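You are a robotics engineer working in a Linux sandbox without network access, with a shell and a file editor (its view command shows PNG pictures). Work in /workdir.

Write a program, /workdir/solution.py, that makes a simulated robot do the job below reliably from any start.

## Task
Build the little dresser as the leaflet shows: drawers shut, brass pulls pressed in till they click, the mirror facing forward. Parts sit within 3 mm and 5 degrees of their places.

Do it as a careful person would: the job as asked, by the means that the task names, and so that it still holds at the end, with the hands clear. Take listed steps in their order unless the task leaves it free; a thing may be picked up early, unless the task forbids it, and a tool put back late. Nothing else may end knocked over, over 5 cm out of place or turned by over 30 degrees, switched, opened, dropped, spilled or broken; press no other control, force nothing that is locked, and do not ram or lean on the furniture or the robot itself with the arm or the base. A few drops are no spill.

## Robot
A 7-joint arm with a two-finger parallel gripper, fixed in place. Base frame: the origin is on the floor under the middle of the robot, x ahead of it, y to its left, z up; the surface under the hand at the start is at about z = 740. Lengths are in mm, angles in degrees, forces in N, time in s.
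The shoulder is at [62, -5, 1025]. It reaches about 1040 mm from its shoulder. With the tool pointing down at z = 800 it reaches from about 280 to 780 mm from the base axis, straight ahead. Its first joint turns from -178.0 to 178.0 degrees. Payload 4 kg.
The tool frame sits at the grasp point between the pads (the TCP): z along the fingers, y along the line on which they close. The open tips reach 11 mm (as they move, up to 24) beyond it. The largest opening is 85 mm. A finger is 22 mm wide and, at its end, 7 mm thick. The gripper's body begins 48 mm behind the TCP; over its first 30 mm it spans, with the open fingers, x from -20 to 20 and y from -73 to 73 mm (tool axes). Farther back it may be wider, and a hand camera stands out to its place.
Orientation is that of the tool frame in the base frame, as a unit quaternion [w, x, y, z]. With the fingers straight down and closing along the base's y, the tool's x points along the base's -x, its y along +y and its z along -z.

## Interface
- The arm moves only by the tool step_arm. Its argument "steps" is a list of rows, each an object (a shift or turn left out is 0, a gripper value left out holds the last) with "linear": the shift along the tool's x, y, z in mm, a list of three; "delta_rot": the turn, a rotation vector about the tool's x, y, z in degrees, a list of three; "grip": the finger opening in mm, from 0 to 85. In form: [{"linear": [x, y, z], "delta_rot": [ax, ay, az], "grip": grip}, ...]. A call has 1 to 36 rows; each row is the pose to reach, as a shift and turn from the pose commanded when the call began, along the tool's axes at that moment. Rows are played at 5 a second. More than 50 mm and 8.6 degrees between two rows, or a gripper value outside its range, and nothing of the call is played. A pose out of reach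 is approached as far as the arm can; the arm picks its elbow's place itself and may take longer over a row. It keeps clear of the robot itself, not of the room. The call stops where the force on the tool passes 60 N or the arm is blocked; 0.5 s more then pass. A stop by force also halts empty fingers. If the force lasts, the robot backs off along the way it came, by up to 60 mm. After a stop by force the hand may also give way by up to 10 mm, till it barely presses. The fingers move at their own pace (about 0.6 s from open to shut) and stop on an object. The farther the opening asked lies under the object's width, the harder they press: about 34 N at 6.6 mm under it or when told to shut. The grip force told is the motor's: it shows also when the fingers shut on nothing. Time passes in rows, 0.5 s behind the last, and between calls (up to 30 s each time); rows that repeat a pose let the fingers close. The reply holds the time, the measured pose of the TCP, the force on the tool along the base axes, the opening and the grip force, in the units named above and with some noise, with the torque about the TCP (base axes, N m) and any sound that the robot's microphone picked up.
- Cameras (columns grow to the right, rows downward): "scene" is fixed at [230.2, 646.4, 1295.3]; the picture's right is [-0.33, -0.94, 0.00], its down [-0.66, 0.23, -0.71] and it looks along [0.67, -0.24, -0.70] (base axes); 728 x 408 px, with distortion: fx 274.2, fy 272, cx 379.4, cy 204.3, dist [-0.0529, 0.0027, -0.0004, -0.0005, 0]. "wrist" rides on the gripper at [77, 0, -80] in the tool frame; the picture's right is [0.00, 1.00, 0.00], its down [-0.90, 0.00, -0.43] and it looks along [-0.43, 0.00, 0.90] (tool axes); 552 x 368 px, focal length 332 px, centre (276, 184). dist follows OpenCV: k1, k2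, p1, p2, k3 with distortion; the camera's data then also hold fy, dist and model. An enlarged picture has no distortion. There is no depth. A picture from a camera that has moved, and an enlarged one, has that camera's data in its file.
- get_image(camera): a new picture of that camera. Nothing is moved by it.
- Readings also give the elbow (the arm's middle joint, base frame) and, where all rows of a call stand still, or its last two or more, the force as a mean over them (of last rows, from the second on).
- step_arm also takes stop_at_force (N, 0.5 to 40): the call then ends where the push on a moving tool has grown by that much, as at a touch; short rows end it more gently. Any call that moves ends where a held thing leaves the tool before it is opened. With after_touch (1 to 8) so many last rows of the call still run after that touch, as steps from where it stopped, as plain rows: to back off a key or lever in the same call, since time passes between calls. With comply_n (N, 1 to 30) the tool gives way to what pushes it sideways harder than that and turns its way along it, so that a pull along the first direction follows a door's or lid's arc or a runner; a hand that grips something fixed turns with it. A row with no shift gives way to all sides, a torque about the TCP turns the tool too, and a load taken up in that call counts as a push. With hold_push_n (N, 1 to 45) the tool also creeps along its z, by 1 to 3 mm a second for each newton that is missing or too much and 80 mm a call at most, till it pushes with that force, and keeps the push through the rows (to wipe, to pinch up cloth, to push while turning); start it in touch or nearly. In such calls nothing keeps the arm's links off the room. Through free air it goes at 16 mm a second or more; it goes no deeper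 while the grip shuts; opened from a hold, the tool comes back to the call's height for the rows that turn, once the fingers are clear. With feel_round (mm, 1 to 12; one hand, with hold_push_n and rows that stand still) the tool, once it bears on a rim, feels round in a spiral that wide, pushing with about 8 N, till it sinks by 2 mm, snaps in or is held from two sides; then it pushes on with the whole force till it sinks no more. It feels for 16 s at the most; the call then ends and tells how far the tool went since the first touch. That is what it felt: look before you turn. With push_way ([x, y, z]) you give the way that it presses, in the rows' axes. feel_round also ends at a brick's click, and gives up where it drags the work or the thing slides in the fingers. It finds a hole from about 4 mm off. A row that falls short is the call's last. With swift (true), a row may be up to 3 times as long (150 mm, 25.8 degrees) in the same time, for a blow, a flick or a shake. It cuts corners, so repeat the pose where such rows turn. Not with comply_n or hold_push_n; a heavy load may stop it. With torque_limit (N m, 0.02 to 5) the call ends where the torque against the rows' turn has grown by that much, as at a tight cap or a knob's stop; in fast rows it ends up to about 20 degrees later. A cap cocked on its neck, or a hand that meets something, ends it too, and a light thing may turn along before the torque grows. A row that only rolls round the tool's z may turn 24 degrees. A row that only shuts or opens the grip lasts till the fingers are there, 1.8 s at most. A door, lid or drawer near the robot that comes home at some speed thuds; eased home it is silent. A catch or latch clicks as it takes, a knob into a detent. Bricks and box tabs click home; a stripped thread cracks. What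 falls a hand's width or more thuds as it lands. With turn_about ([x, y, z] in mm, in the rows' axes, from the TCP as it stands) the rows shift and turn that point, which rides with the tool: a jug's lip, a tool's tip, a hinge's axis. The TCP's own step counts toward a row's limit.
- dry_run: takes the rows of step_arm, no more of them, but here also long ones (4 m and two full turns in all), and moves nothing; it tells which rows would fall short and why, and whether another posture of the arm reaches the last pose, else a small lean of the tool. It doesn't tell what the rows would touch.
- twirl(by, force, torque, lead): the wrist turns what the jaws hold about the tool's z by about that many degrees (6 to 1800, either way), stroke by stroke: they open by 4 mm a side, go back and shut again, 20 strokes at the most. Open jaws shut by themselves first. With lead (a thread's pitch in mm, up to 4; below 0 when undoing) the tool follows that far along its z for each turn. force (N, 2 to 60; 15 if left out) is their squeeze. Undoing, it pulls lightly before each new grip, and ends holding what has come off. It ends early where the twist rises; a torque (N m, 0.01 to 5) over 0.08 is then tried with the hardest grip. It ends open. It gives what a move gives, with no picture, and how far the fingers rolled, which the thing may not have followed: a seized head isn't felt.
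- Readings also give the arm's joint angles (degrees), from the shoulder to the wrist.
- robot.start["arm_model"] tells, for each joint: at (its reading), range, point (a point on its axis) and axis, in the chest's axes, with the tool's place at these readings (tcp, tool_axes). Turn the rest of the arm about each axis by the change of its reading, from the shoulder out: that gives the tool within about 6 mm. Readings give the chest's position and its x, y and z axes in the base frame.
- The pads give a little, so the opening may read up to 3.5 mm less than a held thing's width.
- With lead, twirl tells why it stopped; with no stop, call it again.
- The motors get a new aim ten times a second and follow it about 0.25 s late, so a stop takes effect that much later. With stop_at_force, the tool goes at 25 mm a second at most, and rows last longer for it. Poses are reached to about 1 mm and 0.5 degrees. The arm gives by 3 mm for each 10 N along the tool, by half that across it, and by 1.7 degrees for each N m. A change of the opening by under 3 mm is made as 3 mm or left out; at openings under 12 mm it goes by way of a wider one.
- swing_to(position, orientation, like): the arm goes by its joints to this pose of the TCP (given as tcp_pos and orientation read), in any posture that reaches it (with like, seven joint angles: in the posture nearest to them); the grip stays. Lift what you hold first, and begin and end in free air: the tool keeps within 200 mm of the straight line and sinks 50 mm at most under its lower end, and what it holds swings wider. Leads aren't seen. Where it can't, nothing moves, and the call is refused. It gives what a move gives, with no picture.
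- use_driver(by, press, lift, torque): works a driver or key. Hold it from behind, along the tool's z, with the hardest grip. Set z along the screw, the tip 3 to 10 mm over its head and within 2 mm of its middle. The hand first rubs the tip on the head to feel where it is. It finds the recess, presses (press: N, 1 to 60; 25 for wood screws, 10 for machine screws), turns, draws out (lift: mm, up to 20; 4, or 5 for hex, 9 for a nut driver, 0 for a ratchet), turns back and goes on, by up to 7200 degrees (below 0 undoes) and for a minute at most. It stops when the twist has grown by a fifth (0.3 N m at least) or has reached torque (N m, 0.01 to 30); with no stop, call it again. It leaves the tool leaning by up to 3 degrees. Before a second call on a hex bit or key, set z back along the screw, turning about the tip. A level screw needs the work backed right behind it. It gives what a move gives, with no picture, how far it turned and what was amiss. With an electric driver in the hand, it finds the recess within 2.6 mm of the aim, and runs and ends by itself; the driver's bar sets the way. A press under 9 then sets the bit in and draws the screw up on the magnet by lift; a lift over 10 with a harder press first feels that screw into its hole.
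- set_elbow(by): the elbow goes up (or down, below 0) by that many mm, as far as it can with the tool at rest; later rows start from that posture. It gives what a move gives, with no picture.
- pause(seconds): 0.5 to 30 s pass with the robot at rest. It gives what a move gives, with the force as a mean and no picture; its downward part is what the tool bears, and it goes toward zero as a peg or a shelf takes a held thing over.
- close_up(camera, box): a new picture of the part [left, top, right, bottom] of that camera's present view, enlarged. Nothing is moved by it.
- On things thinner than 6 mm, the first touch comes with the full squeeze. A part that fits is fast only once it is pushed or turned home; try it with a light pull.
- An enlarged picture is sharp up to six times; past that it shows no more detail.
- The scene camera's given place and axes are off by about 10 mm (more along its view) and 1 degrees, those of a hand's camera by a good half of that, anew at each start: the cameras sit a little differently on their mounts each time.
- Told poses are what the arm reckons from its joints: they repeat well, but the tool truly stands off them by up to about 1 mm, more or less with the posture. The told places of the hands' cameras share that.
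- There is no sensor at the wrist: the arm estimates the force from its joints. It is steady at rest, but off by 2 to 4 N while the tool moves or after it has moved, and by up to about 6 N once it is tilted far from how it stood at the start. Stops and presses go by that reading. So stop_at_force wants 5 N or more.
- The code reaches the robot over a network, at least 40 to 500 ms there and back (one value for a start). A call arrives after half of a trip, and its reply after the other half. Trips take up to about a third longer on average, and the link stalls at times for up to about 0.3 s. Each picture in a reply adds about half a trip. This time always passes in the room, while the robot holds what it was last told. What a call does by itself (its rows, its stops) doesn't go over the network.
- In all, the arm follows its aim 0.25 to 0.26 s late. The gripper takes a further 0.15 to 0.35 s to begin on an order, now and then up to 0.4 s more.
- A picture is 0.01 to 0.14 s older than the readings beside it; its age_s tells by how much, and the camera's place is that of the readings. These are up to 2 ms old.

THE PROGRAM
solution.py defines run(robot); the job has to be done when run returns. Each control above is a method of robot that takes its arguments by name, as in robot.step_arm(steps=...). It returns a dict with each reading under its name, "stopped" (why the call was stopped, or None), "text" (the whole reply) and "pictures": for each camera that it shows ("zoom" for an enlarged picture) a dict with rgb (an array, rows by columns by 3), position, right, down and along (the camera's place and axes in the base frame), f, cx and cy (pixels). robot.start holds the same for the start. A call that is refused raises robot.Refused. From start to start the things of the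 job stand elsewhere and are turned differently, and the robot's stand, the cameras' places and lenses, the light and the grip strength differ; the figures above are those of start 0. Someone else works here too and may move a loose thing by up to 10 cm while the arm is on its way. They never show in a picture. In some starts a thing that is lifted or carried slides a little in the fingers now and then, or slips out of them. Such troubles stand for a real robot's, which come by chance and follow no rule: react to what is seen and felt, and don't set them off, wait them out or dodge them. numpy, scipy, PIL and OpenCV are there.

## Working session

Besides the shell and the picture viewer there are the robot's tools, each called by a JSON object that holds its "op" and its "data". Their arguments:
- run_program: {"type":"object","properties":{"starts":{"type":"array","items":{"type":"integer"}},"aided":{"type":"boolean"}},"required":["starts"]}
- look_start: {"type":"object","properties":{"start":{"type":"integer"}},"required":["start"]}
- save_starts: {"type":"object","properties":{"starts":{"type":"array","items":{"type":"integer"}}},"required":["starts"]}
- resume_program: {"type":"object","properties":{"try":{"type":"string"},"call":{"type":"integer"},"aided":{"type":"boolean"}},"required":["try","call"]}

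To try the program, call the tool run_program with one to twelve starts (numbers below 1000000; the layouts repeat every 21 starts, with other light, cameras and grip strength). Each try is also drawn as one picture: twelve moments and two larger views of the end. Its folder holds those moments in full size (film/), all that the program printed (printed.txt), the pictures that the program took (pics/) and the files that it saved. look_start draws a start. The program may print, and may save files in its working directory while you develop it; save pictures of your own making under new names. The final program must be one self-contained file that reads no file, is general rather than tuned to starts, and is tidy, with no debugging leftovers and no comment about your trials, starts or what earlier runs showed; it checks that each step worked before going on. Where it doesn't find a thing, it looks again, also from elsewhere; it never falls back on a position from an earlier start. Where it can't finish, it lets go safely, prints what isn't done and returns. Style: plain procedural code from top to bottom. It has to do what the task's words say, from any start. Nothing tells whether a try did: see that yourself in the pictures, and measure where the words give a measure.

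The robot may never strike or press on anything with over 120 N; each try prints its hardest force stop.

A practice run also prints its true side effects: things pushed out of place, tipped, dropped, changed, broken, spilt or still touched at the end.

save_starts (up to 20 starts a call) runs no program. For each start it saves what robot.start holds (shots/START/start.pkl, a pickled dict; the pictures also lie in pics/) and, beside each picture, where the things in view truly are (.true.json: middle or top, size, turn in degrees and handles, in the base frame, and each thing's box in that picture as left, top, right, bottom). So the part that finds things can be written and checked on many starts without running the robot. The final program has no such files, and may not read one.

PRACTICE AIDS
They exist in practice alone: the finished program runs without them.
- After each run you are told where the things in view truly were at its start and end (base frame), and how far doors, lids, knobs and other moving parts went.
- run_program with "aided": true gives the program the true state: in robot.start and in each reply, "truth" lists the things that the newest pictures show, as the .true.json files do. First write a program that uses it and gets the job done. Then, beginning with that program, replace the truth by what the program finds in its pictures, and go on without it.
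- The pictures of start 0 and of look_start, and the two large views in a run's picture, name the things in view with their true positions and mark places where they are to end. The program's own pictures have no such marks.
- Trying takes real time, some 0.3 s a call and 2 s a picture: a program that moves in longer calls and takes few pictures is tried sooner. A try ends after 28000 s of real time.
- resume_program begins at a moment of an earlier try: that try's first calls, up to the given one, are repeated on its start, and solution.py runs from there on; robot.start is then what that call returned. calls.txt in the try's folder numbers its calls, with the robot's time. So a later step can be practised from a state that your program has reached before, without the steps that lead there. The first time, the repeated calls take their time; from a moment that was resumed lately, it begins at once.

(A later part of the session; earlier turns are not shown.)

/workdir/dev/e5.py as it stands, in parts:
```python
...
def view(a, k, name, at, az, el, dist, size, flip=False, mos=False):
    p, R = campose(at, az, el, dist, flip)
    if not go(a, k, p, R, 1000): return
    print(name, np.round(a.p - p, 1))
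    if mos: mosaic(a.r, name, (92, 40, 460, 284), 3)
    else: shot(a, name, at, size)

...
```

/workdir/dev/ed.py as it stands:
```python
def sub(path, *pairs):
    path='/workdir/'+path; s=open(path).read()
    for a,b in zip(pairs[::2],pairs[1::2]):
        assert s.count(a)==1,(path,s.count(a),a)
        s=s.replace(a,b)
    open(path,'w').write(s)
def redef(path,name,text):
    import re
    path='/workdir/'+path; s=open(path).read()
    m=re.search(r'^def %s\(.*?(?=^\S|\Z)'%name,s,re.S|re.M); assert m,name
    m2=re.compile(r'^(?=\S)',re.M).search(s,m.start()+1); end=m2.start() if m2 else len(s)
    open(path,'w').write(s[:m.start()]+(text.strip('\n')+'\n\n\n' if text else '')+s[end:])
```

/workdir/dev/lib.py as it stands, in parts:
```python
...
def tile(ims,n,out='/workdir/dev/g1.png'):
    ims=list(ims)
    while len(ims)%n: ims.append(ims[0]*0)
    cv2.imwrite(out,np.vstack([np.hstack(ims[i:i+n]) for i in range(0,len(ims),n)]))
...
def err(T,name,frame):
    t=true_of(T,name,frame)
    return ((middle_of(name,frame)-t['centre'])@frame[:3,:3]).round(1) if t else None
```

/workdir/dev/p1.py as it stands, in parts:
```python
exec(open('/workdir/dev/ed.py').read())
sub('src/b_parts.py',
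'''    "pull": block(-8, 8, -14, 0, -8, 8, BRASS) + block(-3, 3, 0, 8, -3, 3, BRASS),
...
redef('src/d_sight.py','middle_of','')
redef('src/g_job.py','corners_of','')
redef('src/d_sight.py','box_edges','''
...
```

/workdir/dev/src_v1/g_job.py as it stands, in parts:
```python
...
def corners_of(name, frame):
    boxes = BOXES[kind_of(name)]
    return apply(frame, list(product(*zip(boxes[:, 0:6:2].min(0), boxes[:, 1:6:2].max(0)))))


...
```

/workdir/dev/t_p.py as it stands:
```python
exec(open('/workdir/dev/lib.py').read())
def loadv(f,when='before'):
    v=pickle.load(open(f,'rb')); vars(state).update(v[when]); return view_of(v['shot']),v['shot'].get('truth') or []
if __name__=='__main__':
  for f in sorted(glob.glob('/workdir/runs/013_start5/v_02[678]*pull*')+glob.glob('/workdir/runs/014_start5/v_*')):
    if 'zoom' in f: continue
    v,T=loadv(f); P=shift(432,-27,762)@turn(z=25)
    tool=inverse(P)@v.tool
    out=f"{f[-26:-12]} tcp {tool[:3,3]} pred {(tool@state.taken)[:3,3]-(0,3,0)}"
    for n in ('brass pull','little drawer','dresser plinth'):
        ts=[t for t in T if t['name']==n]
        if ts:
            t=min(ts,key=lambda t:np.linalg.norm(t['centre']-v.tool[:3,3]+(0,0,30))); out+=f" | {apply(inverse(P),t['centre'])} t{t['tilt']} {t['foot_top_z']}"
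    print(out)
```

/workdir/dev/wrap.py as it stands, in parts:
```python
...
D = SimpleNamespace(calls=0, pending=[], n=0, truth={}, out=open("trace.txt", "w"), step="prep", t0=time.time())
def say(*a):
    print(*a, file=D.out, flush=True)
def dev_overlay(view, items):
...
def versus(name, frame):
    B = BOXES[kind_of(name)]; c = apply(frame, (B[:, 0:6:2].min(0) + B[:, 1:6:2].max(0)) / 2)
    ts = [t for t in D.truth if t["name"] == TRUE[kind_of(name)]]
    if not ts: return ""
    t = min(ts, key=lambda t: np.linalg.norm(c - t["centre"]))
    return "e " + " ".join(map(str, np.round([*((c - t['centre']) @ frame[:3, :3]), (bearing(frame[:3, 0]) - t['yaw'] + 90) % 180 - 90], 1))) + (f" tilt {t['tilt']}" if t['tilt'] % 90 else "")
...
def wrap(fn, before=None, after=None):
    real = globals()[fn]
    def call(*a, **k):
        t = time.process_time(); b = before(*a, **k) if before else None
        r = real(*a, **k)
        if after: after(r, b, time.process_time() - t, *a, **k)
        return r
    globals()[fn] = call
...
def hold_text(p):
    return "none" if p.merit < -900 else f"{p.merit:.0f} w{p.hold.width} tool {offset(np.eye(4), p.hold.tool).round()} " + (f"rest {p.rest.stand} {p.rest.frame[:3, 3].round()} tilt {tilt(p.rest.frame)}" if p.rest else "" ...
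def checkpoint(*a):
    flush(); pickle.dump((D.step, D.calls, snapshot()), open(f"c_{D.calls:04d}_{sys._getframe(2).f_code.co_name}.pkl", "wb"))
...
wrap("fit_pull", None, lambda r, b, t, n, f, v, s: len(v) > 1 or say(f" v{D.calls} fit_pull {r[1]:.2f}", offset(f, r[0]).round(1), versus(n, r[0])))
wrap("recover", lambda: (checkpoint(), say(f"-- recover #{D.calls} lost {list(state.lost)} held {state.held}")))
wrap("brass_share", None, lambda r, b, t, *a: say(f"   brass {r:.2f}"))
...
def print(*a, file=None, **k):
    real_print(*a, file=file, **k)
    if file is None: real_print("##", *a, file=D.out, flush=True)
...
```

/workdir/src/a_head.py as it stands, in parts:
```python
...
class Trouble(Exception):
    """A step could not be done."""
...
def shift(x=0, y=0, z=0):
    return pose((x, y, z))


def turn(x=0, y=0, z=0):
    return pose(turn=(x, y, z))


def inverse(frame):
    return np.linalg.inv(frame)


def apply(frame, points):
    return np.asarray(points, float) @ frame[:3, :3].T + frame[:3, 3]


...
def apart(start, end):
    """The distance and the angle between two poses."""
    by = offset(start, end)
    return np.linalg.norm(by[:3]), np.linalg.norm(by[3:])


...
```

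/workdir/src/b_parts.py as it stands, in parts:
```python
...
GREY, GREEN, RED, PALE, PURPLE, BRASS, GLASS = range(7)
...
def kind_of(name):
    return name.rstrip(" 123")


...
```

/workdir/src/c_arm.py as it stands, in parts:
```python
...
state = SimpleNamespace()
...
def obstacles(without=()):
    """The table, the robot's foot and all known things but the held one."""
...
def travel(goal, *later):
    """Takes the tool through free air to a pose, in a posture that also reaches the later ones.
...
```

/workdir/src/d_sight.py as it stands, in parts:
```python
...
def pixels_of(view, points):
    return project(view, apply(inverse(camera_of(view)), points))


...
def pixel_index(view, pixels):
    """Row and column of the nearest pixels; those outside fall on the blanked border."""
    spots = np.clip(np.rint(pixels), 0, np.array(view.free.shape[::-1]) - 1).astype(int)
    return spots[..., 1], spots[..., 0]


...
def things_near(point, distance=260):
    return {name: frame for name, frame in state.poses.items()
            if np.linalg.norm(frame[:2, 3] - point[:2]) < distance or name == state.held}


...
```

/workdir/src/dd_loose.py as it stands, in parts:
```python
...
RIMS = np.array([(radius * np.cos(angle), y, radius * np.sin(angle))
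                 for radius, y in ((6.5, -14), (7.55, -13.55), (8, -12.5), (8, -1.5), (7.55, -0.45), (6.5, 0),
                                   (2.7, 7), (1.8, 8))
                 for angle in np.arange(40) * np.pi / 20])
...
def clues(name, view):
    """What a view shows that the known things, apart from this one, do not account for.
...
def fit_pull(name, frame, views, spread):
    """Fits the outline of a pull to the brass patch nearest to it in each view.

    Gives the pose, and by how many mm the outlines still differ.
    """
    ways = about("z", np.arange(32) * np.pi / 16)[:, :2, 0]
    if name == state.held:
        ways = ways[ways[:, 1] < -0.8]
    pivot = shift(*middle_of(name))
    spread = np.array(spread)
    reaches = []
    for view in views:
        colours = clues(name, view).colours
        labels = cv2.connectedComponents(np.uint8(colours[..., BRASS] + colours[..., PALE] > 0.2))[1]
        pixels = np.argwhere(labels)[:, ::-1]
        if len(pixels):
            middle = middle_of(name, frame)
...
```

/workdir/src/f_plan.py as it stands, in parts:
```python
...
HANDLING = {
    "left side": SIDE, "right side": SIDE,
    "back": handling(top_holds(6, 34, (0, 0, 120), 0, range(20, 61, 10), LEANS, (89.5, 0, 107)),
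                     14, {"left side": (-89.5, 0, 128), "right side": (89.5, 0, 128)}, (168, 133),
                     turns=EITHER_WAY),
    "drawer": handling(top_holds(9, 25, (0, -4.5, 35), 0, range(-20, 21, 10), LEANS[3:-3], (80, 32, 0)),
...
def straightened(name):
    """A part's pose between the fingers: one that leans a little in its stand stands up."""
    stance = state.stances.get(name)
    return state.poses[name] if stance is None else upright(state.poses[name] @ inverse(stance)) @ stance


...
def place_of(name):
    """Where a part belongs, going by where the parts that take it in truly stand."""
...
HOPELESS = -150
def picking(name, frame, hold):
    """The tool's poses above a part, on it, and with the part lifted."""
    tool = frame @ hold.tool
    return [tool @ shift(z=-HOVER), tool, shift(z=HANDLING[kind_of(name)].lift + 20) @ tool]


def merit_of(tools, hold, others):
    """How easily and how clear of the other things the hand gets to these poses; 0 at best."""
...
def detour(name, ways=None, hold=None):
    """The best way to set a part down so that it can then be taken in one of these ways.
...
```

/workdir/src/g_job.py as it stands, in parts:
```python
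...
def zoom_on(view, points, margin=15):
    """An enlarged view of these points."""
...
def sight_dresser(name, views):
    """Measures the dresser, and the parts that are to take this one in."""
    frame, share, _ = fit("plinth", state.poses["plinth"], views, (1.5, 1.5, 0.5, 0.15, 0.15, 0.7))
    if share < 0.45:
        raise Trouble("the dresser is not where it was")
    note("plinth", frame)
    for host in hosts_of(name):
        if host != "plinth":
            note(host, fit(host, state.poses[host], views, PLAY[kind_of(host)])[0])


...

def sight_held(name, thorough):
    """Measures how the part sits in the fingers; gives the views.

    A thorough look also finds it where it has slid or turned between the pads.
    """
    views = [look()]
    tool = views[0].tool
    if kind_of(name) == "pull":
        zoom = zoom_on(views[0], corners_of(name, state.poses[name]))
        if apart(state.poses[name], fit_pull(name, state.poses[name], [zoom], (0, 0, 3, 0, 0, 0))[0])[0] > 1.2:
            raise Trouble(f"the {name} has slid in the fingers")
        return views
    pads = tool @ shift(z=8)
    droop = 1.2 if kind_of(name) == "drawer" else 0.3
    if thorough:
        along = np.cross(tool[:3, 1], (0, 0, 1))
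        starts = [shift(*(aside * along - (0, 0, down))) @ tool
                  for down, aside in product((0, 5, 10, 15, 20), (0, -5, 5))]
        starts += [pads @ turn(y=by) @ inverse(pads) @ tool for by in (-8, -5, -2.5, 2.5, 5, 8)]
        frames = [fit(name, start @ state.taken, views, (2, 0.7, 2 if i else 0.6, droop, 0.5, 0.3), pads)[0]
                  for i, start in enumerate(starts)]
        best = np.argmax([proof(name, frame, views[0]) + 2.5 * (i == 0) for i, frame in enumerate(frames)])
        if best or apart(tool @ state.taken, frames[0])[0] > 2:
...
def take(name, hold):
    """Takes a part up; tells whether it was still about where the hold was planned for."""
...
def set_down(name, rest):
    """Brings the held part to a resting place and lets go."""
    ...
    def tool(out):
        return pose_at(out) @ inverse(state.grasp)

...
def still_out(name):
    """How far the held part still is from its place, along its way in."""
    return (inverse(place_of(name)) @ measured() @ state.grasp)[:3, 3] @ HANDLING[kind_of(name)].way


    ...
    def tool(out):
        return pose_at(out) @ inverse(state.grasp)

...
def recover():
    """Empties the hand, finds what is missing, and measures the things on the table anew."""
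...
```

```bash
cd /workdir && grep -v -E "^ #[0-9]+ (take|let_go)" runs/021_start29/trace.txt | head -80 | cut -c1-135
```

```text
== pull 1 from call 195, real 550 s
-- plan #195 pull 1 -45 w22.0 tool [  7.  -3.  23.   0. 176.   0.] rest None [ 554. -105.  748.] tilt 0 5s
 v201 pull holder refine 0.97/109 0.4 0.2 -0.3 -0.0 0.0 -0.2 e -1.0 0.8 -0.3 0.0
   brass 1.00
 v201 pull 1 True e -0.7 0.5 -0.2 0.0
 #212 set_down [ 2.1  0.  29.9] at [560.9, -108.9, 776.1] F [ 0  0 -2] w 21.9  
!#213 set_down [0.5 0.  7.5] at [560.6, -108.7, 771.1] F [0 0 0] w 21.9 stopped in row 9: touch 
 #214 set_down [-0.   0.  -0.7] at [560.5, -108.6, 771.9] F [ 2  0 -2] w 21.9  
-- plan #216 pull 1 -19 w16 tool [   0.  -22.   20. -112.  112.   28.]  0s
 v222 fit_pull 0.14 [ 0.2 -1.2  0.  -0.   0.   0.5] e -0.3 -0.6 -0.0 0.6
   brass 0.95
 v222 pull 1 True e -0.3 -0.6 -0.0 0.6
 v231 fit_pull 0.02 [-0.   0.   0.2 -0.  -0.  -0. ] e -0.2 -0.4 0.2 -0.7
 v231 plinth resser 0.43/182 1.2 0.9 0.3 -0.0 0.1 -0.0 e 1.4 -0.0 0.1 -0.1
## At the pull 1: the dresser is not where it was.
-- recover #231 lost [] held pull 1
 #232 withdraw [  0.   0. -50.] at [556.2, -82.1, 846.4] F [ 2  0 -2] w 15.9  
 #236 set_down [14.   0.  26.5] at [554.1, -127.7, 773.0] F [ 0  1 -2] w 15.9  
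 #237 set_down [3.5 0.  6.6] at [554.5, -127.8, 768.1] F [1 1 2] w 15.9  
 #238 set_down [-0.3  0.  -0.6] at [554.6, -127.8, 768.1] F [1 1 2] w 15.9  
 v247 plinth refine 0.87/489 0.2 1.0 -0.3 -0.0 -0.2 0.0 e 0.4 0.1 0.7 0.0
-- plan #247 pull 1 -19 w16 tool [   0.  -22.   20. -112.  112.   28.]  0s
 v254 fit_pull 0.14 [-0.1 -0.1  0.  -0.   0.   0.6] e 0.3 -1.2 -0.0 0.6
   brass 0.96
 v254 pull 1 True e 0.3 -1.2 -0.0 0.6
 v263 fit_pull 0.03 [-0.  -0.   0.2  0.   0.  -0. ] e 0.5 -0.7 0.4 0.3
 v263 plinth resser 0.73/200 0.9 -0.0 -0.3 0.0 -0.0 0.3 e 1.4 0.1 0.4 0.3
 v263 drawer 1 resser 0.93/32 0.1 0.4 0.8 -0.0 0.0 -0.1 e -0.2 0.6 -0.1 0.0
 #264 put_in [-16.3  -1.3   9. ] at [560.8, -38.7, 801.7] F [1 0 0] w 15.9  
 v266 fit_pull 0.50 [ 0.   0.  -0.1  0.   0.  -0. ] e -0.1 -1.1 0.2 0.3
 v266 plinth resser 0.83/276 -0.1 -0.0 0.0 -0.0 0.0 -0.1 e 1.2 0.1 0.4 0.2
 v266 drawer 1 resser 0.97/68 0.1 -0.0 -0.0 -0.0 -0.0 0.1 e -0.3 0.6 -0.1 -0.1
 #267 put_in [-1.9  0.   0.3] at [561.1, -36.7, 802.4] F [ 0  0 -2] w 15.9  
!#268 press_home [-9.7 -0.   5.2] at [561.4, -28.2, 803.0] F [-3 -2  1] w 15.9  {'heard': 'snap'}
 v271 plinth resser 0.92/396 -0.1 0.2 -0.0 0.0 -0.1 -0.4 e 1.2 0.4 0.4 -0.2
 v271 drawer 1 resser 0.97/116 0.5 -0.1 -0.2 -0.0 0.0 0.1 e -0.0 0.8 -0.4 -0.4
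   brass 0.66
   placed pull 1 [-0.07  0.55  0.59  0.01  0.16  0.  ]
== pull 2 from call 271, real 688 s
-- plan #271 pull 2 -42 w22.0 tool [  7.  -3.  23.   0. 176.   0.] rest None [ 519. -175.  748.] tilt 0 5s
 v277 pull holder refine 0.90/133 0.2 -0.1 -0.3 -0.0 0.0 -0.1 e -0.7 0.6 -0.3 -0.1
   brass 1.00
 v277 pull 2 True e -0.7 0.6 -0.3 -0.1
 #288 set_down [ 2.   0.  29.9] at [525.1, -178.4, 775.5] F [ 0  2 -1] w 21.9  
!#289 set_down [0.5 0.  7.5] at [525.8, -178.3, 770.4] F [1 0 1] w 21.9 stopped in row 10: touch 
 #290 set_down [-0.   0.  -0.7] at [525.8, -178.3, 771.5] F [ 2  2 -1] w 21.9  
-- plan #292 pull 2 -15 w16 tool [   0.  -20.   20. -116.  116.   21.]  0s
 v298 fit_pull 0.10 [-0.  -0.8  0.  -0.  -0.   0.4] e 0.5 -0.9 -0.0 0.5
   brass 0.86
 v298 pull 2 True e 0.5 -0.9 -0.0 0.5
 v307 fit_pull 1.77 [ 0.  -0.  -2.4 -0.   0.  -0. ] e 0.4 -0.4 -2.4 0.7
## At the pull 2: the pull 2 has slid in the fingers.
-- recover #307 lost [] held pull 2
 #308 withdraw [  0.  -0. -50.] at [557.5, -72.3, 891.1] F [1 0 0] w 15.9  
 #312 set_down [10.3  0.  28.2] at [519.2, -125.1, 773.2] F [ 0  0 -2] w 15.9  
 #313 set_down [2.6 0.  7. ] at [519.3, -125.0, 768.0] F [0 0 2] w 15.9  
 #314 set_down [-0.2  0.  -0.7] at [519.4, -125.0, 768.0] F [0 0 2] w 15.9  
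 v323 plinth refine 0.87/485 -0.6 -0.3 -0.4 -0.0 -0.2 0.2 e 0.6 0.0 0.6 -0.0
-- plan #323 pull 2 -15 w16 tool [   0.  -20.   20. -116.  116.   21.]  0s
 v329 fit_pull 0.10 [-0.2 -0.1 -0.  -0.   0.  -0.2] e 0.0 -0.6 -0.0 -0.1
   brass 0.87
 v329 pull 2 True e 0.0 -0.6 -0.0 -0.1
 v338 fit_pull 2.17 [ 0.   0.  -4.1  0.  -0.  -0. ] e 0.2 -0.6 -4.4 0.1
## At the pull 2: the pull 2 has slid in the fingers.
-- recover #338 lost [] held pull 2
 #339 withdraw [  0.   0. -50.] at [557.2, -72.9, 890.6] F [ 1  1 -2] w 15.9  
 #343 set_down [10.3  0.  28.2] at [518.9, -125.1, 772.3] F [ 0  1 -2] w 15.9  
 #344 set_down [2.6 0.  7. ] at [519.3, -125.3, 767.6] F [-1  2  1] w 15.9  
 #345 set_down [-0.2  0.  -0.7] at [519.4, -125.3, 767.6] F [0 2 1] w 15.9  
 v354 plinth refine 0.88/488 -0.1 0.2 -0.6 -0.0 -0.1 -0.0 e 0.4 0.2 0.4 -0.0
-- plan #354 pull 2 -15 w16 tool [   0.  -20.   20. -116.  116.   21.]  0s
 v360 fit_pull 0.08 [0.  0.2 0.  0.  0.  0.3] e 0.3 -0.2 0.0 0.2
   brass 0.87
 v360 pull 2 True e 0.3 -0.2 0.0 0.2
 v369 fit_pull 0.41 [ 0.   0.  -0.5  0.   0.   0. ] e 0.5 0.4 -0.9 0.3
 v369 plinth resser 0.87/298 0.7 0.1 0.1 -0.0 -0.1 -0.3 e 1.1 0.3 0.5 -0.3
 v369 drawer 2 resser 0.87/41 -0.0 -0.2 0.0 -0.0 -0.0 0.1 e -0.0 0.3 -0.5 -0.1
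 #370 put_in [-17.1  -0.    6. ] at [559.7, -37.1, 844.5] F [-1  3 -2] w 15.9  
 v372 fit_pull 1.84 [ 0.   0.  -2.8  0.  -0.   0. ] e -0.2 -0.3 -2.4 0.5
## At the pull 2: the pull 2 has slid in the fingers.
```

```bash
cd /workdir && export OMP_NUM_THREADS=1 OPENBLAS_NUM_THREADS=1 && cat > dev/t2.py <<'E'
exec(open('dev/t_p.py').read().split("if __name__")[0])
ims=[]
for n in (263,266,307,338,372):
    f=glob.glob(f'runs/021_start29/v_0{n}*')[0]
    v,T=loadv(f,'before'); name=state.held; P=state.poses[name]
    im=np.uint8(255*(v.rgb[:,:,::-1]/255)**.7)
    for p in pixels_of(v,apply(P,RIMS[:120])): cv2.circle(im,tuple(np.rint(p).astype(int)),0,(255,0,255),-1)
    c=clues(name,v).colours
    m=np.dstack([np.uint8(np.clip(128+127*x,0,255)) for x in (c[...,PALE],c[...,BRASS],c[...,RED])])
    ims.append(np.vstack([im[90:330,150:400],m[90:330,150:400]]))
tile(ims,5)
exec(open('dev/wrap.py').read().split("def snapshot")[0].split("def say")[1].split("\n",2)[2])
v,T=loadv(glob.glob('runs/021_start29/v_0230*')[0],'after'); a=dev_overlay(v,things_near(v.tool[:3,3]))
cv2.imwrite('dev/g2.png',a)
E
python3 dev/t2.py
```

```text
(no output)
```

View /workdir/dev/g1.png

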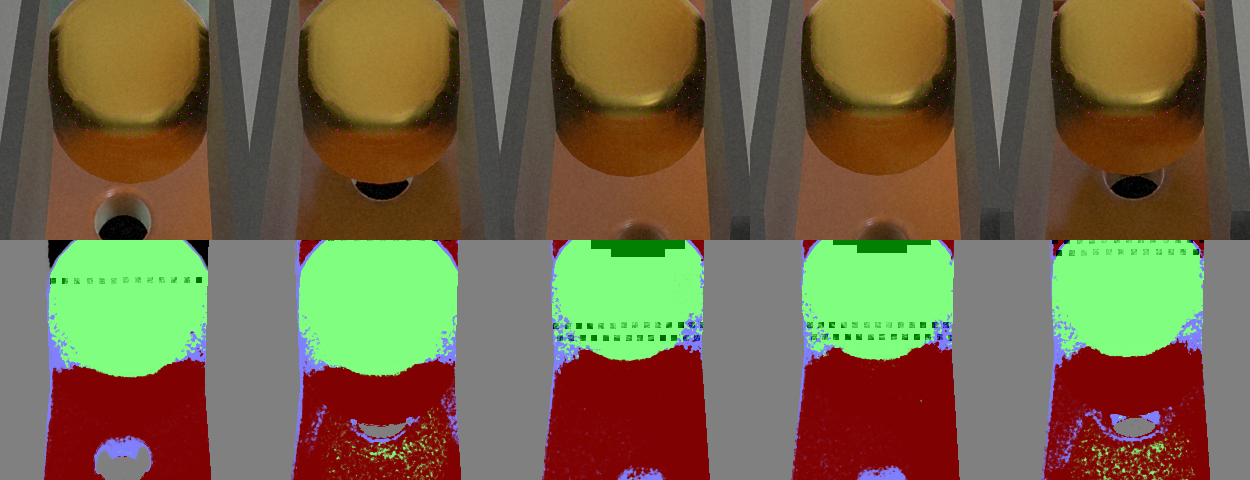

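View /workdir/dev/g2.png

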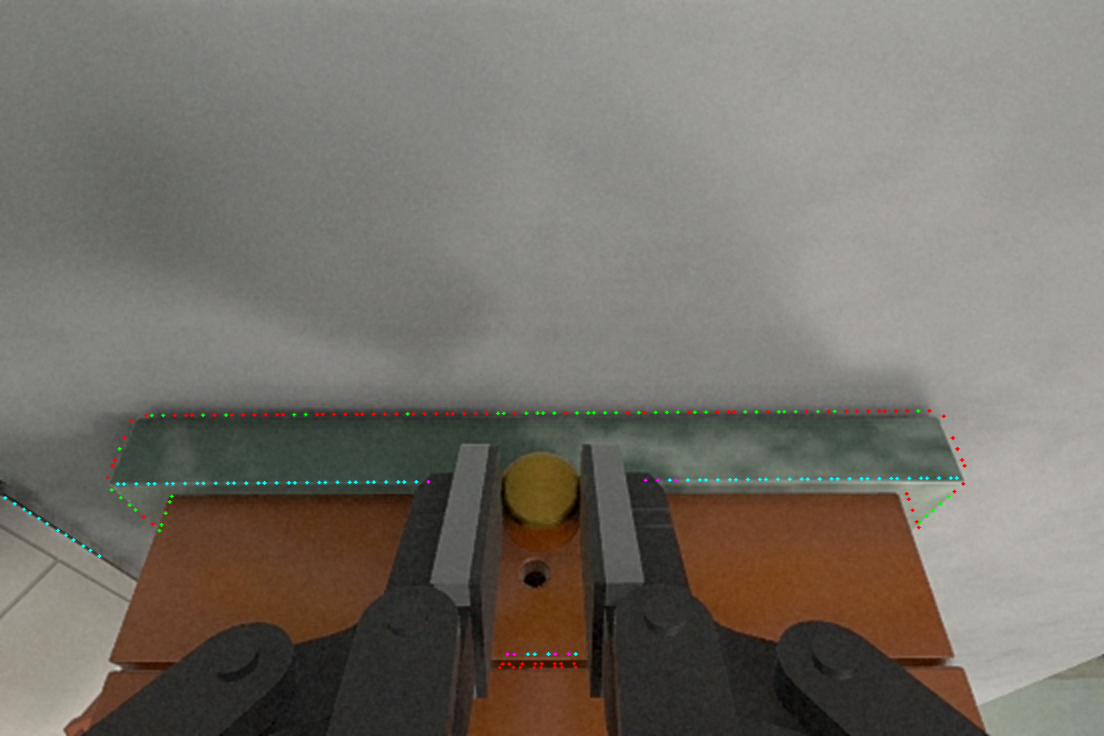

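```bash
cd /workdir && export OMP_NUM_THREADS=1 OPENBLAS_NUM_THREADS=1 && cat > dev/p2.py <<'E'
exec(open('dev/ed.py').read())
sub('src/dd_loose.py','''    if name == state.held:
        ways = ways[ways[:, 1] < -0.8]
''','')
sub('src/g_job.py','''    tool = views[0].tool
    if kind_of(name) == "pull":
        zoom = zoom_on(views[0], corners_of(name, state.poses[name]))
        if apart(state.poses[name], fit_pull(name, state.poses[name], [zoom], (0, 0, 3, 0, 0, 0))[0])[0] > 1.2:
            raise Trouble(f"the {name} has slid in the fingers")
        return views
''','''    tool = views[0].tool
    if kind_of(name) == "pull":
        if not thorough:
            slip = pull_slip(tool @ state.taken, zoom_on(views[0], corners_of(name, state.poses[name])))
            if abs(slip) > 1.5:
                raise Trouble(f"the {name} has slid in the fingers")
            state.grasp = state.taken @ shift(z=slip)
        return views
''','''def sight_held(name, thorough):''','''def pull_slip(frame, view):
    """How far the held pull shows above this pose, going by the lower rim of its face."""
    heights = np.arange(-7, 7, 0.05)
    points = apply(frame, [[(x, -13.5, z - 7.7) for x in (-0.6, 0, 0.6)] for z in heights])
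    brass = view.colours[(*pixel_index(view, pixels_of(view, points)), BRASS)].mean(1)
    return heights[np.cumsum(brass - 0.7).argmin()]


def sight_held(name, thorough):''','if share < 0.45:\n        raise Trouble("the dresser is','if share < 0.3:\n        raise Trouble("the dresser is')
sub('dev/wrap.py','''wrap("recover",''','''wrap("pull_slip", None, lambda r, b, t, f, v: say(f" v{D.calls} pull_slip {r:.2f}", versus("pull", f)))
wrap("recover",''')
E
python3 dev/p2.py; cat > dev/t2.py <<'E'
exec(open('dev/t_p.py').read().split("if __name__")[0])
for f in sorted(glob.glob('runs/021_start29/v_*zoom*')):
    v,T=loadv(f,'before'); name=state.held
    if name: 
        P=state.poses[name]; print(f[-24:], round(still_out(name) if 0 else (inverse(place_of(name))@P)[1,3]), round(pull_slip(P,v),2), err(T,name,P))
E
python3 dev/t2.py;  python3 dev/mk.py resume=runs/020_start29/c_0195_advance.pkl noov
```

```text
v_0231_pull1_zoom_on.pkl -30 0.5 [-0.2 -0.4  0. ]
v_0263_pull1_zoom_on.pkl -30 0.5 [ 0.5 -0.7  0.3]
v_0266_pull1_zoom_on.pkl -12 0.5 [-0.1 -1.1  0.3]
v_0307_pull2_zoom_on.pkl -30 0.55 [ 0.4 -0.4 -0.1]
v_0338_pull2_zoom_on.pkl -30 0.35 [ 0.2 -0.6 -0.2]
v_0369_pull2_zoom_on.pkl -30 -7.0 [ 0.5  0.4 -0.4]
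v_0372_pull2_zoom_on.pkl -12 0.2 [-0.2 -0.3  0.5]
v_0403_pull2_zoom_on.pkl -30 0.45 [0.2 0.2 0.2]
v_0434_pull2_zoom_on.pkl -30 -7.0 [ 0.1 -0.8 -0.3]
v_0465_pull2_zoom_on.pkl -30 -7.0 [-0.2 -0.7 -0.3]
v_0496_pull2_zoom_on.pkl -30 -7.0 [-0.6 -0.9 -0.2]
v_0527_pull2_zoom_on.pkl -30 0.25 [ 0.2 -0.6  0. ]
v_0558_pull2_zoom_on.pkl -30 0.7 [-0.1 -0.7 -0.1]
v_0589_pull2_zoom_on.pkl -30 0.8 [-0.2 -0.6 -0.1]
v_0620_pull2_zoom_on.pkl -30 -7.0 [ 0.2  0.1 -0.5]
resume at call 195
2186 lines
```

{"op": "resume_program", "data": {"try": "020_start29", "call": 195, "aided": true}}

```text
start 29: the program ran to its end; ended at 1031 s after 237 calls; force stops 0; side effects: none; picture: runs/022_start29/film.png
truly, at the start (base frame, mm): dresser plinth middle [566.0, 59.0, 751.0], turned 176.0 degrees; left dresser side middle [586.0, 248.0, 821.0], turned -84.0 degrees; right dresser side middle [592.0, 191.0, 821.0], turned -84.0 degrees; back panel middle [576.0, 319.0, 810.0], turned 6.0 degrees; little drawer middle [340.0, -138.0, 760.0], turned -83.0 degrees; little drawer middle [490.0, -193.0, 760.0], turned -87.0 degrees; little drawer middle [388.0, -384.0, 760.0], turned 168.0 degrees; dresser top middle [367.0, 287.0, 758.0], turned -100.0 degrees; mirror post middle [696.0, -311.0, 793.0], turned -124.0 degrees; mirror post middle [668.0, -352.0, 793.0], turned -124.0 degrees; framed mirror middle [570.0, 378.0, 796.0], turned 6.0 degrees; brass pull middle [671.0, -143.0, 755.0], turned -113.0 degrees; brass pull middle [655.0, -180.0, 755.0], turned -113.0 degrees; brass pull middle [640.0, -217.0, 755.0], turned -113.0 degrees; panel rack middle [580.0, 283.0, 750.0], turned -84.0 degrees; dresser leaflet middle [830.0, 52.0, 873.0], turned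 -92.0 degrees
truly, at the end (base frame, mm): dresser plinth middle [566.0, 59.0, 751.0], turned 176.0 degrees; left dresser side middle [480.0, 70.0, 822.0], turned -4.0 degrees; little drawer middle [566.0, 51.0, 866.0], turned -4.0 degrees; little drawer middle [566.0, 50.0, 782.0], turned -4.0 degrees; little drawer middle [566.0, 50.0, 824.0], turned -4.0 degrees; dresser top middle [566.0, 61.0, 908.0], turned -4.0 degrees; mirror post middle [499.0, 102.0, 947.0], turned -4.0 degrees; mirror post middle [639.0, 93.0, 947.0], turned -3.0 degrees; framed mirror middle [570.0, 98.0, 976.0], turned -4.0 degrees; brass pull middle [562.0, -9.0, 783.0], turned -4.0 degrees; brass pull middle [562.0, -9.0, 825.0], turned -4.0 degrees; brass pull middle [561.0, -9.0, 867.0], turned -4.0 degrees; dresser leaflet middle [830.0, 52.0, 873.0], turned -92.0 degrees; panel rack middle [580.0, 283.0, 750.0], turned -84.0 degrees
calls 432 real 650 s
```

```bash
cd /workdir && grep -E "^==|^--|^##|placed|pull_slip|^!|brass" runs/022_start29/trace.txt | cut -c1-135
```

```text
== pull 1 from call 195, real 0 s
-- plan #195 pull 1 -45 w22.0 tool [  7.  -3.  23.   0. 176.   0.] rest None [ 554. -105.  748.] tilt 0 4s
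   brass 1.00
!#213 set_down [0.5 0.  7.5] at [561.3, -108.4, 771.0] F [ 1  0 -1] w 21.9 stopped in row 9: touch 
-- plan #216 pull 1 -18 w16 tool [   0.  -22.   20. -112.  112.   28.]  0s
   brass 0.94
 v233 pull_slip 0.35 e -0.3 -1.2 -0.5 0.5
!#235 press_home [-9.7  0.   5.1] at [560.8, -36.2, 802.0] F [ 1  0 -2] w 15.9 stopped in row 7: touch 
!#238 put_in [-2.1  0.1  0.6] at [560.7, -37.3, 801.9] F [ 1  0 -4] w 15.9  
!#241 press_home [-3.8 -0.7  2.8] at [560.6, -28.4, 802.7] F [-1 -3 -2] w 15.9  {'heard': 'snap'}
   brass 0.67
   placed pull 1 [ 1.08 -0.26  0.63  0.41 -0.02 -0.  ]
== pull 2 from call 244, real 137 s
-- plan #244 pull 2 -42 w22.0 tool [  7.  -3.  23.   0. 176.   0.] rest None [ 519. -175.  748.] tilt 0 5s
   brass 1.00
-- plan #265 pull 2 -15 w16 tool [   0.  -20.   20. -116.  116.   21.]  0s
   brass 0.87
 v282 pull_slip 0.70 e -0.0 -1.1 -0.1 -0.1
!#284 press_home [-10.3   0.    3.8] at [559.8, -34.2, 843.0] F [ 0 -1 -2] w 15.9 stopped in row 7: touch 
!#288 wriggle [-4.7  0.5  1.7] at [560.1, -34.4, 843.2] F [-1 -2 -2] w 15.9 stopped in row 15: touch 
!#289 press_home [-9.6  0.1  3.7] at [560.3, -33.2, 844.1] F [ 0  2 -1] w 15.9 stopped in row 7: touch 
!#293 wriggle [-4.7  0.5  1.7] at [560.0, -34.2, 841.0] F [ 2 -2 -1] w 15.9 stopped in row 32: touch 
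!#294 press_home [-9.5 -0.1  2.9] at [560.2, -34.4, 840.9] F [ 1 -2  0] w 15.9 stopped in row 6: touch 
!#300 press_home [-4.1 -0.7  2.2] at [560.8, -26.6, 844.6] F [ 1 -2 -3] w 15.9  {'heard': 'snap'}
   brass 0.65
   placed pull 2 [ 0.53 -0.38  0.93  0.21  0.09  0.  ]
== pull 3 from call 303, real 300 s
-- plan #303 pull 3 -42 w22.0 tool [  7.  -3.  23.   0. 176.   0.] rest None [ 519. -210.  748.] tilt 0 5s
   brass 1.00
!#320 set_down [0.5 0.  7.5] at [526.5, -213.4, 770.9] F [1 0 0] w 21.9 stopped in row 10: touch 
-- plan #323 pull 3 -15 w16 tool [   0.  -20.   20. -116.  116.   21.]  0s
   brass 0.87
 v340 pull_slip 0.55 e -0.6 -0.4 0.3 -0.1
!#342 press_home [-10.3  -0.    3.8] at [560.1, -31.9, 887.1] F [ 1 -1 -4] w 15.9 stopped in row 10: touch 
!#345 put_in [-1.2 -0.1  2.5] at [560.2, -35.9, 885.0] F [ 0 -1 -5] w 15.9  
!#346 wriggle [-4.7  0.5  1.7] at [559.1, -34.5, 885.4] F [ 4  0 -2] w 15.9 stopped in row 10: touch 
!#347 press_home [-9.3 -1.   3.8] at [560.6, -26.6, 886.6] F [ 0  0 -1] w 15.9 stopped in row 9: touch {'heard': 'snap'}
   brass 0.68
   placed pull 3 [ 0.41 -0.51  0.69  0.08  0.17  0.  ]
== post 1 from call 350, real 414 s
-- plan #350 post 1 -1 w12 tool [   0.    0.   92. -125. -125.   -5.]  0s
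!#372 push_home [-1.6 -0.1 17.4] at [498.5, 101.9, 989.2] F [ 1 -1  0] w 12.0 stopped in row 10: touch 
   placed post 1 [0.33 1.1  0.18 0.04 0.33 0.43]
== post 2 from call 375, real 478 s
-- plan #375 post 2 -1 w12 tool [   0.    0.   92. -125. -125.   -5.]  0s
!#399 let_go [ -0.  -0. -75.] at [638.2, 86.0, 1061.1] F [ 1  2 -4] w 26.4  
   placed post 2 [ 0.74  1.   -0.64  0.2   0.31  0.06]
== mirror from call 400, real 538 s
-- plan #400 mirror -1 w8 tool [  9.   0. 100. 180.   0.   0.]  0s
!#401 take g60 at [638.2, 86.1, 1061.2] F [ 1  2 -4] w 60.3  
!#426 push_home [ 0.3  0.1 12.1] at [580.0, 98.2, 1025.6] F [ 1  1 -1] w 8.1 stopped in row 11: touch 
   placed mirror [ 1.01  2.28 -0.37  1.05  0.69 -0.14]
## calls 432 real 650 s
```

View /workdir/runs/022_start29/film.png

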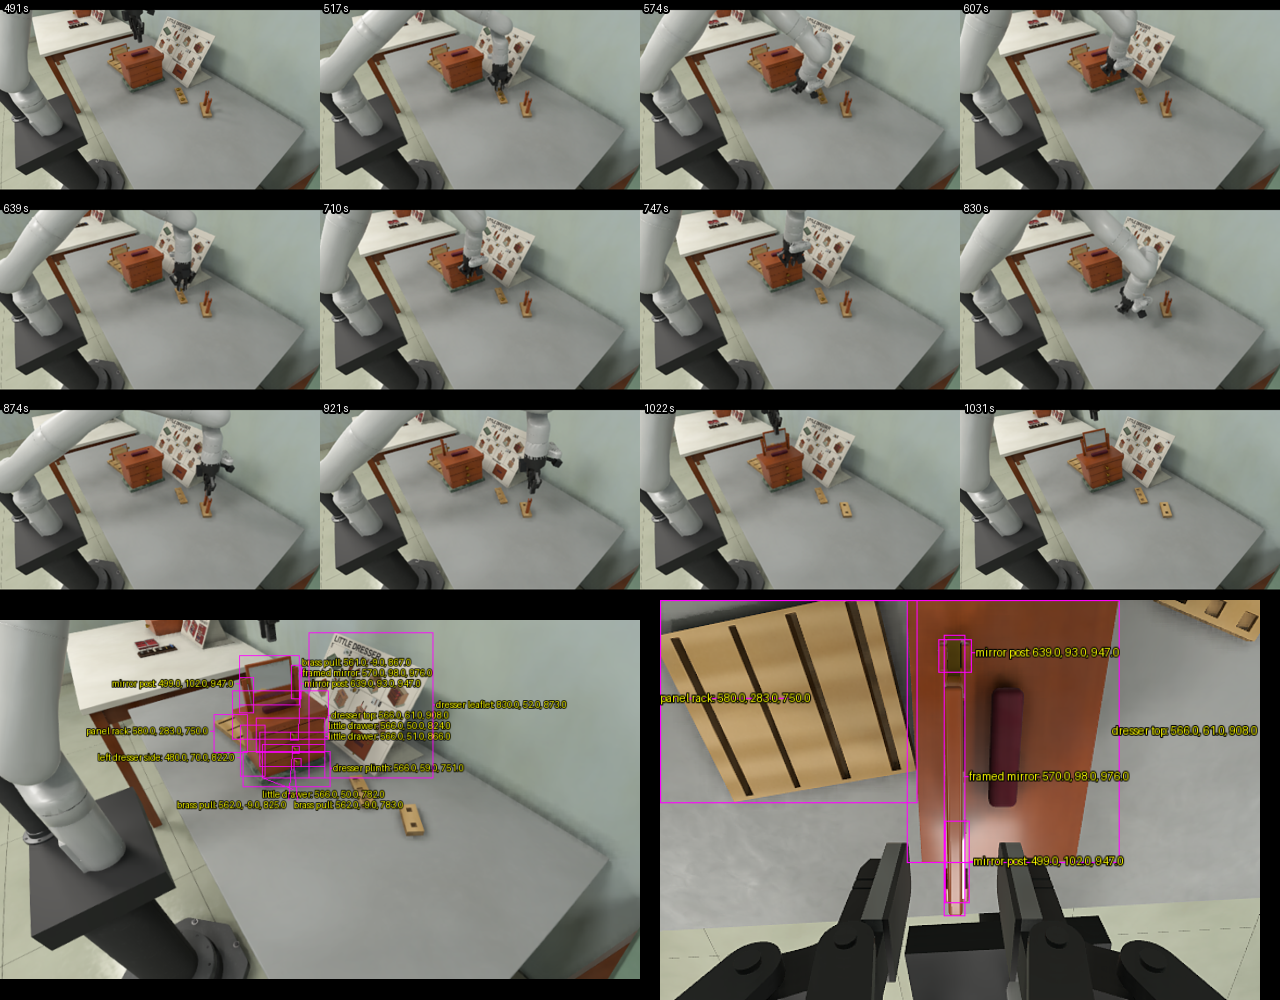

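```bash
cd /workdir && export OMP_NUM_THREADS=1 OPENBLAS_NUM_THREADS=1 && cat > dev/p2.py <<'E'
exec(open('dev/ed.py').read())
sub('src/g_job.py','z - 7.7)','z - 7.2)')
sub('src/b_parts.py','z + 20)','z + 20.6)')
E
python3 dev/p2.py; cat > dev/x1.py <<'E'

JOBS = {1: [("right side", 60), ("pull 1", 60), ("top", 80)], 2: [("back", 60), ("post 1", 50), ("drawer 1", 60)],
        3: [("mirror", 60), ("pull 2", 100), ("drawer 2", 100)], 4: [("left side", 100), ("post 2", 100), ("top", 40)]}
def experiment():
    for name, far in JOBS[D.start]:
        D.step = name; say("==", name, D.calls)
        try:
            others = obstacles(without=[name])
            if "pull" in name: hold = detour(name).hold
            else: hold = max(HANDLING[kind_of(name)].holds, key=lambda h: merit_of(picking(name, straightened(name), h), h, others) - h.cost)
            assert take(name, hold)
            D.drops = {name: [(0, far)]}
            def put_in():
                for up in (150, 200, 100):
                    for yaw in (0, 180, 90, 270):
                        if travel(shift(z=up) @ state.poses["plinth"] @ turn(z=yaw) @ inverse(state.grasp)): return
            put_in()
        except Trouble as t: print(t)
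        troubled = True
        for i in range(5):
            try:
                if troubled: recover()
                troubled = False
                checkpoint(); t0 = time.process_time()
                chosen = detour(name); say("-- detour", D.calls, hold_text(chosen), round(time.process_time() - t0))
                if chosen.merit < HOPELESS: break
                if take(name, chosen.hold):
                    set_down(name, chosen.rest)
                    if chosen.rest.upright:
                        print("recovered", name); break
            except Trouble as t:
                print(t); troubled = True
                if "not to be found" in str(t): state.lost.clear(); break
E
python3 dev/mk.py prep=1,2,3,4 noov extra=dev/x1.py
```

```text
2219 lines
```

{"op": "run_program", "data": {"starts": [1,2,3,4], "aided": true}}

```text
start 1: the program ran to its end; ended at 242 s after 101 calls; force stops 0; side effects: none; picture: runs/023_start1/film.png
truly, at the start (base frame, mm): dresser plinth middle [497.0, 19.0, 751.0], turned -81.0 degrees; left dresser side middle [569.0, 271.0, 821.0], turned -103.0 degrees; right dresser side middle [556.0, 215.0, 821.0], turned -103.0 degrees; back panel middle [584.0, 341.0, 810.0], turned -13.0 degrees; little drawer middle [328.0, -227.0, 760.0], turned -82.0 degrees; little drawer middle [507.0, -218.0, 760.0], turned -96.0 degrees; little drawer middle [383.0, -423.0, 760.0], turned 177.0 degrees; dresser top middle [355.0, 272.0, 758.0], turned -92.0 degrees; mirror post middle [630.0, -272.0, 793.0], turned -104.0 degrees; mirror post middle [617.0, -321.0, 793.0], turned -104.0 degrees; framed mirror middle [597.0, 399.0, 796.0], turned -13.0 degrees; brass pull middle [665.0, -126.0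, 755.0], turned -96.0 degrees; brass pull middle [661.0, -166.0, 755.0], turned -96.0 degrees; brass pull middle [657.0, -206.0, 755.0], turned -96.0 degrees
truly, at the end (base frame, mm): dresser plinth middle [497.0, 19.0, 751.0], turned -81.0 degrees; left dresser side middle [569.0, 271.0, 821.0], turned -103.0 degrees; right dresser side middle [553.0, 216.0, 821.0], turned -103.0 degrees; back panel middle [584.0, 341.0, 810.0], turned -13.0 degrees; little drawer middle [328.0, -227.0, 760.0], turned -82.0 degrees; little drawer middle [507.0, -218.0, 760.0], turned -96.0 degrees; little drawer middle [383.0, -423.0, 760.0], turned 177.0 degrees; dresser top middle [355.0, 272.0, 758.0], turned -92.0 degrees; mirror post middle [630.0, -272.0, 793.0], turned -104.0 degrees; mirror post middle [617.0, -321.0, 793.0], turned -104.0 degrees; framed mirror middle [597.0, 399.0, 796.0], turned -13.0 degrees; brass pull middle [245.0, 26.0, 751.0], turned 88.0 degrees; brass pull middle [661.0, -166.0, 755.0], turned -96.0 degrees; brass pull middle [657.0, -206.0, 755.0], turned -96.0 degrees; panel rack middle [575.0, 306.0, 750.0], turned -103.0 degrees; dresser leaflet middle [815.0, -78.0, 873.0], turned -92.0 degrees
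the right side slipped out of the fingers
recovered right side
the pull 1 slipped out of the fingers
the pull 1 is not to be found
no clear way for the arm
calls 101 real 367 s

start 2: the program ran to its end; ended at 302 s after 137 calls; force stops 0; side effects: none; picture: runs/023_start2/film.png
truly, at the start (base frame, mm): dresser plinth middle [303.0, 479.0, 751.0], turned -136.0 degrees; left dresser side middle [251.0, 694.0, 821.0], turned -49.0 degrees; right dresser side middle [288.0, 651.0, 821.0], turned -49.0 degrees; back panel middle [203.0, 747.0, 810.0], turned 41.0 degrees; little drawer middle [379.0, 246.0, 760.0], turned -44.0 degrees; little drawer middle [499.0, 327.0, 760.0], turned -50.0 degrees; little drawer middle [635.0, 156.0, 760.0], turned -170.0 degrees; dresser top middle [-17.0, 646.0, 758.0], turned 134.0 degrees; mirror post middle [637.0, 406.0, 793.0], turned -53.0 degrees; mirror post middle [667.0, 366.0, 793.0], turned -53.0 degrees; framed mirror middle [163.0, 792.0, 796.0], turned 41.0 degrees; brass pull middle [480.0, 571.0, 755.0], turned -50.0 degrees; brass pull middle [505.0, 540.0, 755.0], turned -50.0 degrees; brass pull middle [531.0, 510.0, 755.0], turned -50.0 degrees; panel rack middle [226.0, 719.0, 750.0], turned -49.0 degrees; knob holder middle [505.0, 540.0, 746.0], turned -50.0 degrees
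truly, at the end (base frame, mm): dresser plinth middle [303.0, 479.0, 751.0], turned -136.0 degrees; left dresser side middle [251.0, 694.0, 821.0], turned -49.0 degrees; right dresser side middle [282.0, 657.0, 820.0], turned -49.0 degrees; back panel middle [247.0, 532.0, 765.0], turned 30.0 degrees; little drawer middle [379.0, 246.0, 760.0], turned -44.0 degrees; little drawer middle [499.0, 327.0, 760.0], turned -50.0 degrees; little drawer middle [635.0, 156.0, 760.0], turned -170.0 degrees; dresser top middle [-17.0, 646.0, 758.0], turned 134.0 degrees; mirror post middle [637.0, 406.0, 793.0], turned -53.0 degrees; mirror post middle [634.0, 341.0, 758.0], turned -53.0 degrees; framed mirror middle [163.0, 792.0, 796.0], turned 41.0 degrees; brass pull middle [480.0, 571.0, 755.0], turned -50.0 degrees; brass pull middle [505.0, 540.0, 755.0], turned -50.0 degrees; brass pull middle [531.0, 510.0, 755.0], turned -50.0 degrees; panel rack middle [226.0, 719.0, 750.0], turned -49.0 degrees; knob holder middle [505.0, 540.0, 746.0], turned -50.0 degrees
the back slipped out of the fingers
the post 1 slipped out of the fingers
the post 1 slipped out of the fingers
the post 1 is not to be found
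no clear way for the arm
calls 137 real 453 s

start 3: the program ran to its end; ended at 280 s after 106 calls; force stops 0; side effects: none; picture: runs/023_start3/film.png
truly, at the start (base frame, mm): dresser plinth middle [249.0, 360.0, 751.0], turned -146.0 degrees; left dresser side middle [222.0, 691.0, 821.0], turned -46.0 degrees; right dresser side middle [262.0, 650.0, 821.0], turned -46.0 degrees; back panel middle [171.0, 741.0, 810.0], turned 44.0 degrees; little drawer middle [359.0, 176.0, 760.0], turned -44.0 degrees; little drawer middle [492.0, 297.0, 760.0], turned -47.0 degrees; little drawer middle [619.0, 68.0, 760.0], turned -150.0 degrees; dresser top middle [63.0, 507.0, 758.0], turned 140.0 degrees; mirror post middle [615.0, 385.0, 793.0], turned -53.0 degrees; mirror post middle [645.0, 345.0, 793.0], turned -53.0 degrees; framed mirror middle [129.0, 784.0, 796.0], turned 44.0 degrees; brass pull middle [498.0, 497.0, 755.0], turned -52.0 degrees; brass pull middle [523.0, 465.0, 755.0], turned -52.0 degrees; brass pull middle [548.0, 434.0, 755.0], turned -52.0 degrees
truly, at the end (base frame, mm): dresser plinth middle [249.0, 360.0, 751.0], turned -146.0 degrees; left dresser side middle [222.0, 691.0, 821.0], turned -46.0 degrees; right dresser side middle [262.0, 650.0, 821.0], turned -46.0 degrees; back panel middle [171.0, 741.0, 810.0], turned 44.0 degrees; little drawer middle [359.0, 176.0, 760.0], turned -44.0 degrees; little drawer middle [492.0, 297.0, 760.0], turned -47.0 degrees; little drawer middle [619.0, 68.0, 760.0], turned -150.0 degrees; dresser top middle [63.0, 507.0, 758.0], turned 140.0 degrees; mirror post middle [615.0, 385.0, 793.0], turned -53.0 degrees; mirror post middle [645.0, 345.0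, 793.0], turned -53.0 degrees; framed mirror middle [129.0, 784.0, 796.0], turned -136.0 degrees; brass pull middle [498.0, 497.0, 755.0], turned -52.0 degrees; brass pull middle [196.0, 558.0, 748.0], turned 33.0 degrees; brass pull middle [548.0, 434.0, 755.0], turned -52.0 degrees; panel rack middle [196.0, 715.0, 750.0], turned -46.0 degrees
the mirror slipped out of the fingers
recovered mirror
the pull 2 slipped out of the fingers
the pull 2 is not to be found
no clear way for the arm
calls 106 real 421 s

start 4: the program ran to its end; ended at 718 s after 280 calls; force stops 0; side effects: dc top is still touched; picture: runs/023_start4/film.png
truly, at the start (base frame, mm): dresser plinth middle [284.0, 329.0, 751.0], turned -86.0 degrees; left dresser side middle [192.0, 634.0, 821.0], turned -70.0 degrees; right dresser side middle [211.0, 580.0, 821.0], turned -70.0 degrees; back panel middle [166.0, 701.0, 810.0], turned 20.0 degrees; little drawer middle [435.0, 136.0, 760.0], turned -46.0 degrees; little drawer middle [559.0, 237.0, 760.0], turned -49.0 degrees; little drawer middle [670.0, 36.0, 760.0], turned -120.0 degrees; dresser top middle [31.0, 490.0, 758.0], turned 137.0 degrees; mirror post middle [719.0, 243.0, 793.0], turned -40.0 degrees; mirror post middle [757.0, 211.0, 793.0], turned -40.0 degrees; framed mirror middle [146.0, 757.0, 796.0], turned 20.0 degrees
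truly, at the end (base frame, mm): dresser plinth middle [284.0, 329.0, 751.0], turned -86.0 degrees; left dresser side middle [220.0, 645.0, 823.0], turned -70.0 degrees; right dresser side middle [218.0, 592.0, 820.0], turned -70.0 degrees; back panel middle [166.0, 701.0, 810.0], turned 20.0 degrees; little drawer middle [559.0, 237.0, 760.0], turned -49.0 degrees; little drawer middle [670.0, 36.0, 760.0], turned -120.0 degrees; dresser top middle [131.0, 497.0, 947.0], turned 137.0 degrees; mirror post middle [720.0, 244.0, 793.0], turned -38.0 degrees; mirror post middle [701.0, 179.0, 754.0], turned -83.0 degrees; framed mirror middle [146.0, 757.0, 796.0], turned 20.0 degrees; panel rack middle [178.0, 667.0, 750.0], turned -70.0 degrees
the left side slipped out of the fingers
the post 2 slipped out of the fingers
the post 2 could not be set down
the post 2 could not be set down
the post 2 could not be set down
the post 2 could not be set down
there is no place to set the top down
there is no place to set the top down
there is no place to set the top down
there is no place to set the top down
there is no place to set the top down
calls 279 real 1097 s
```

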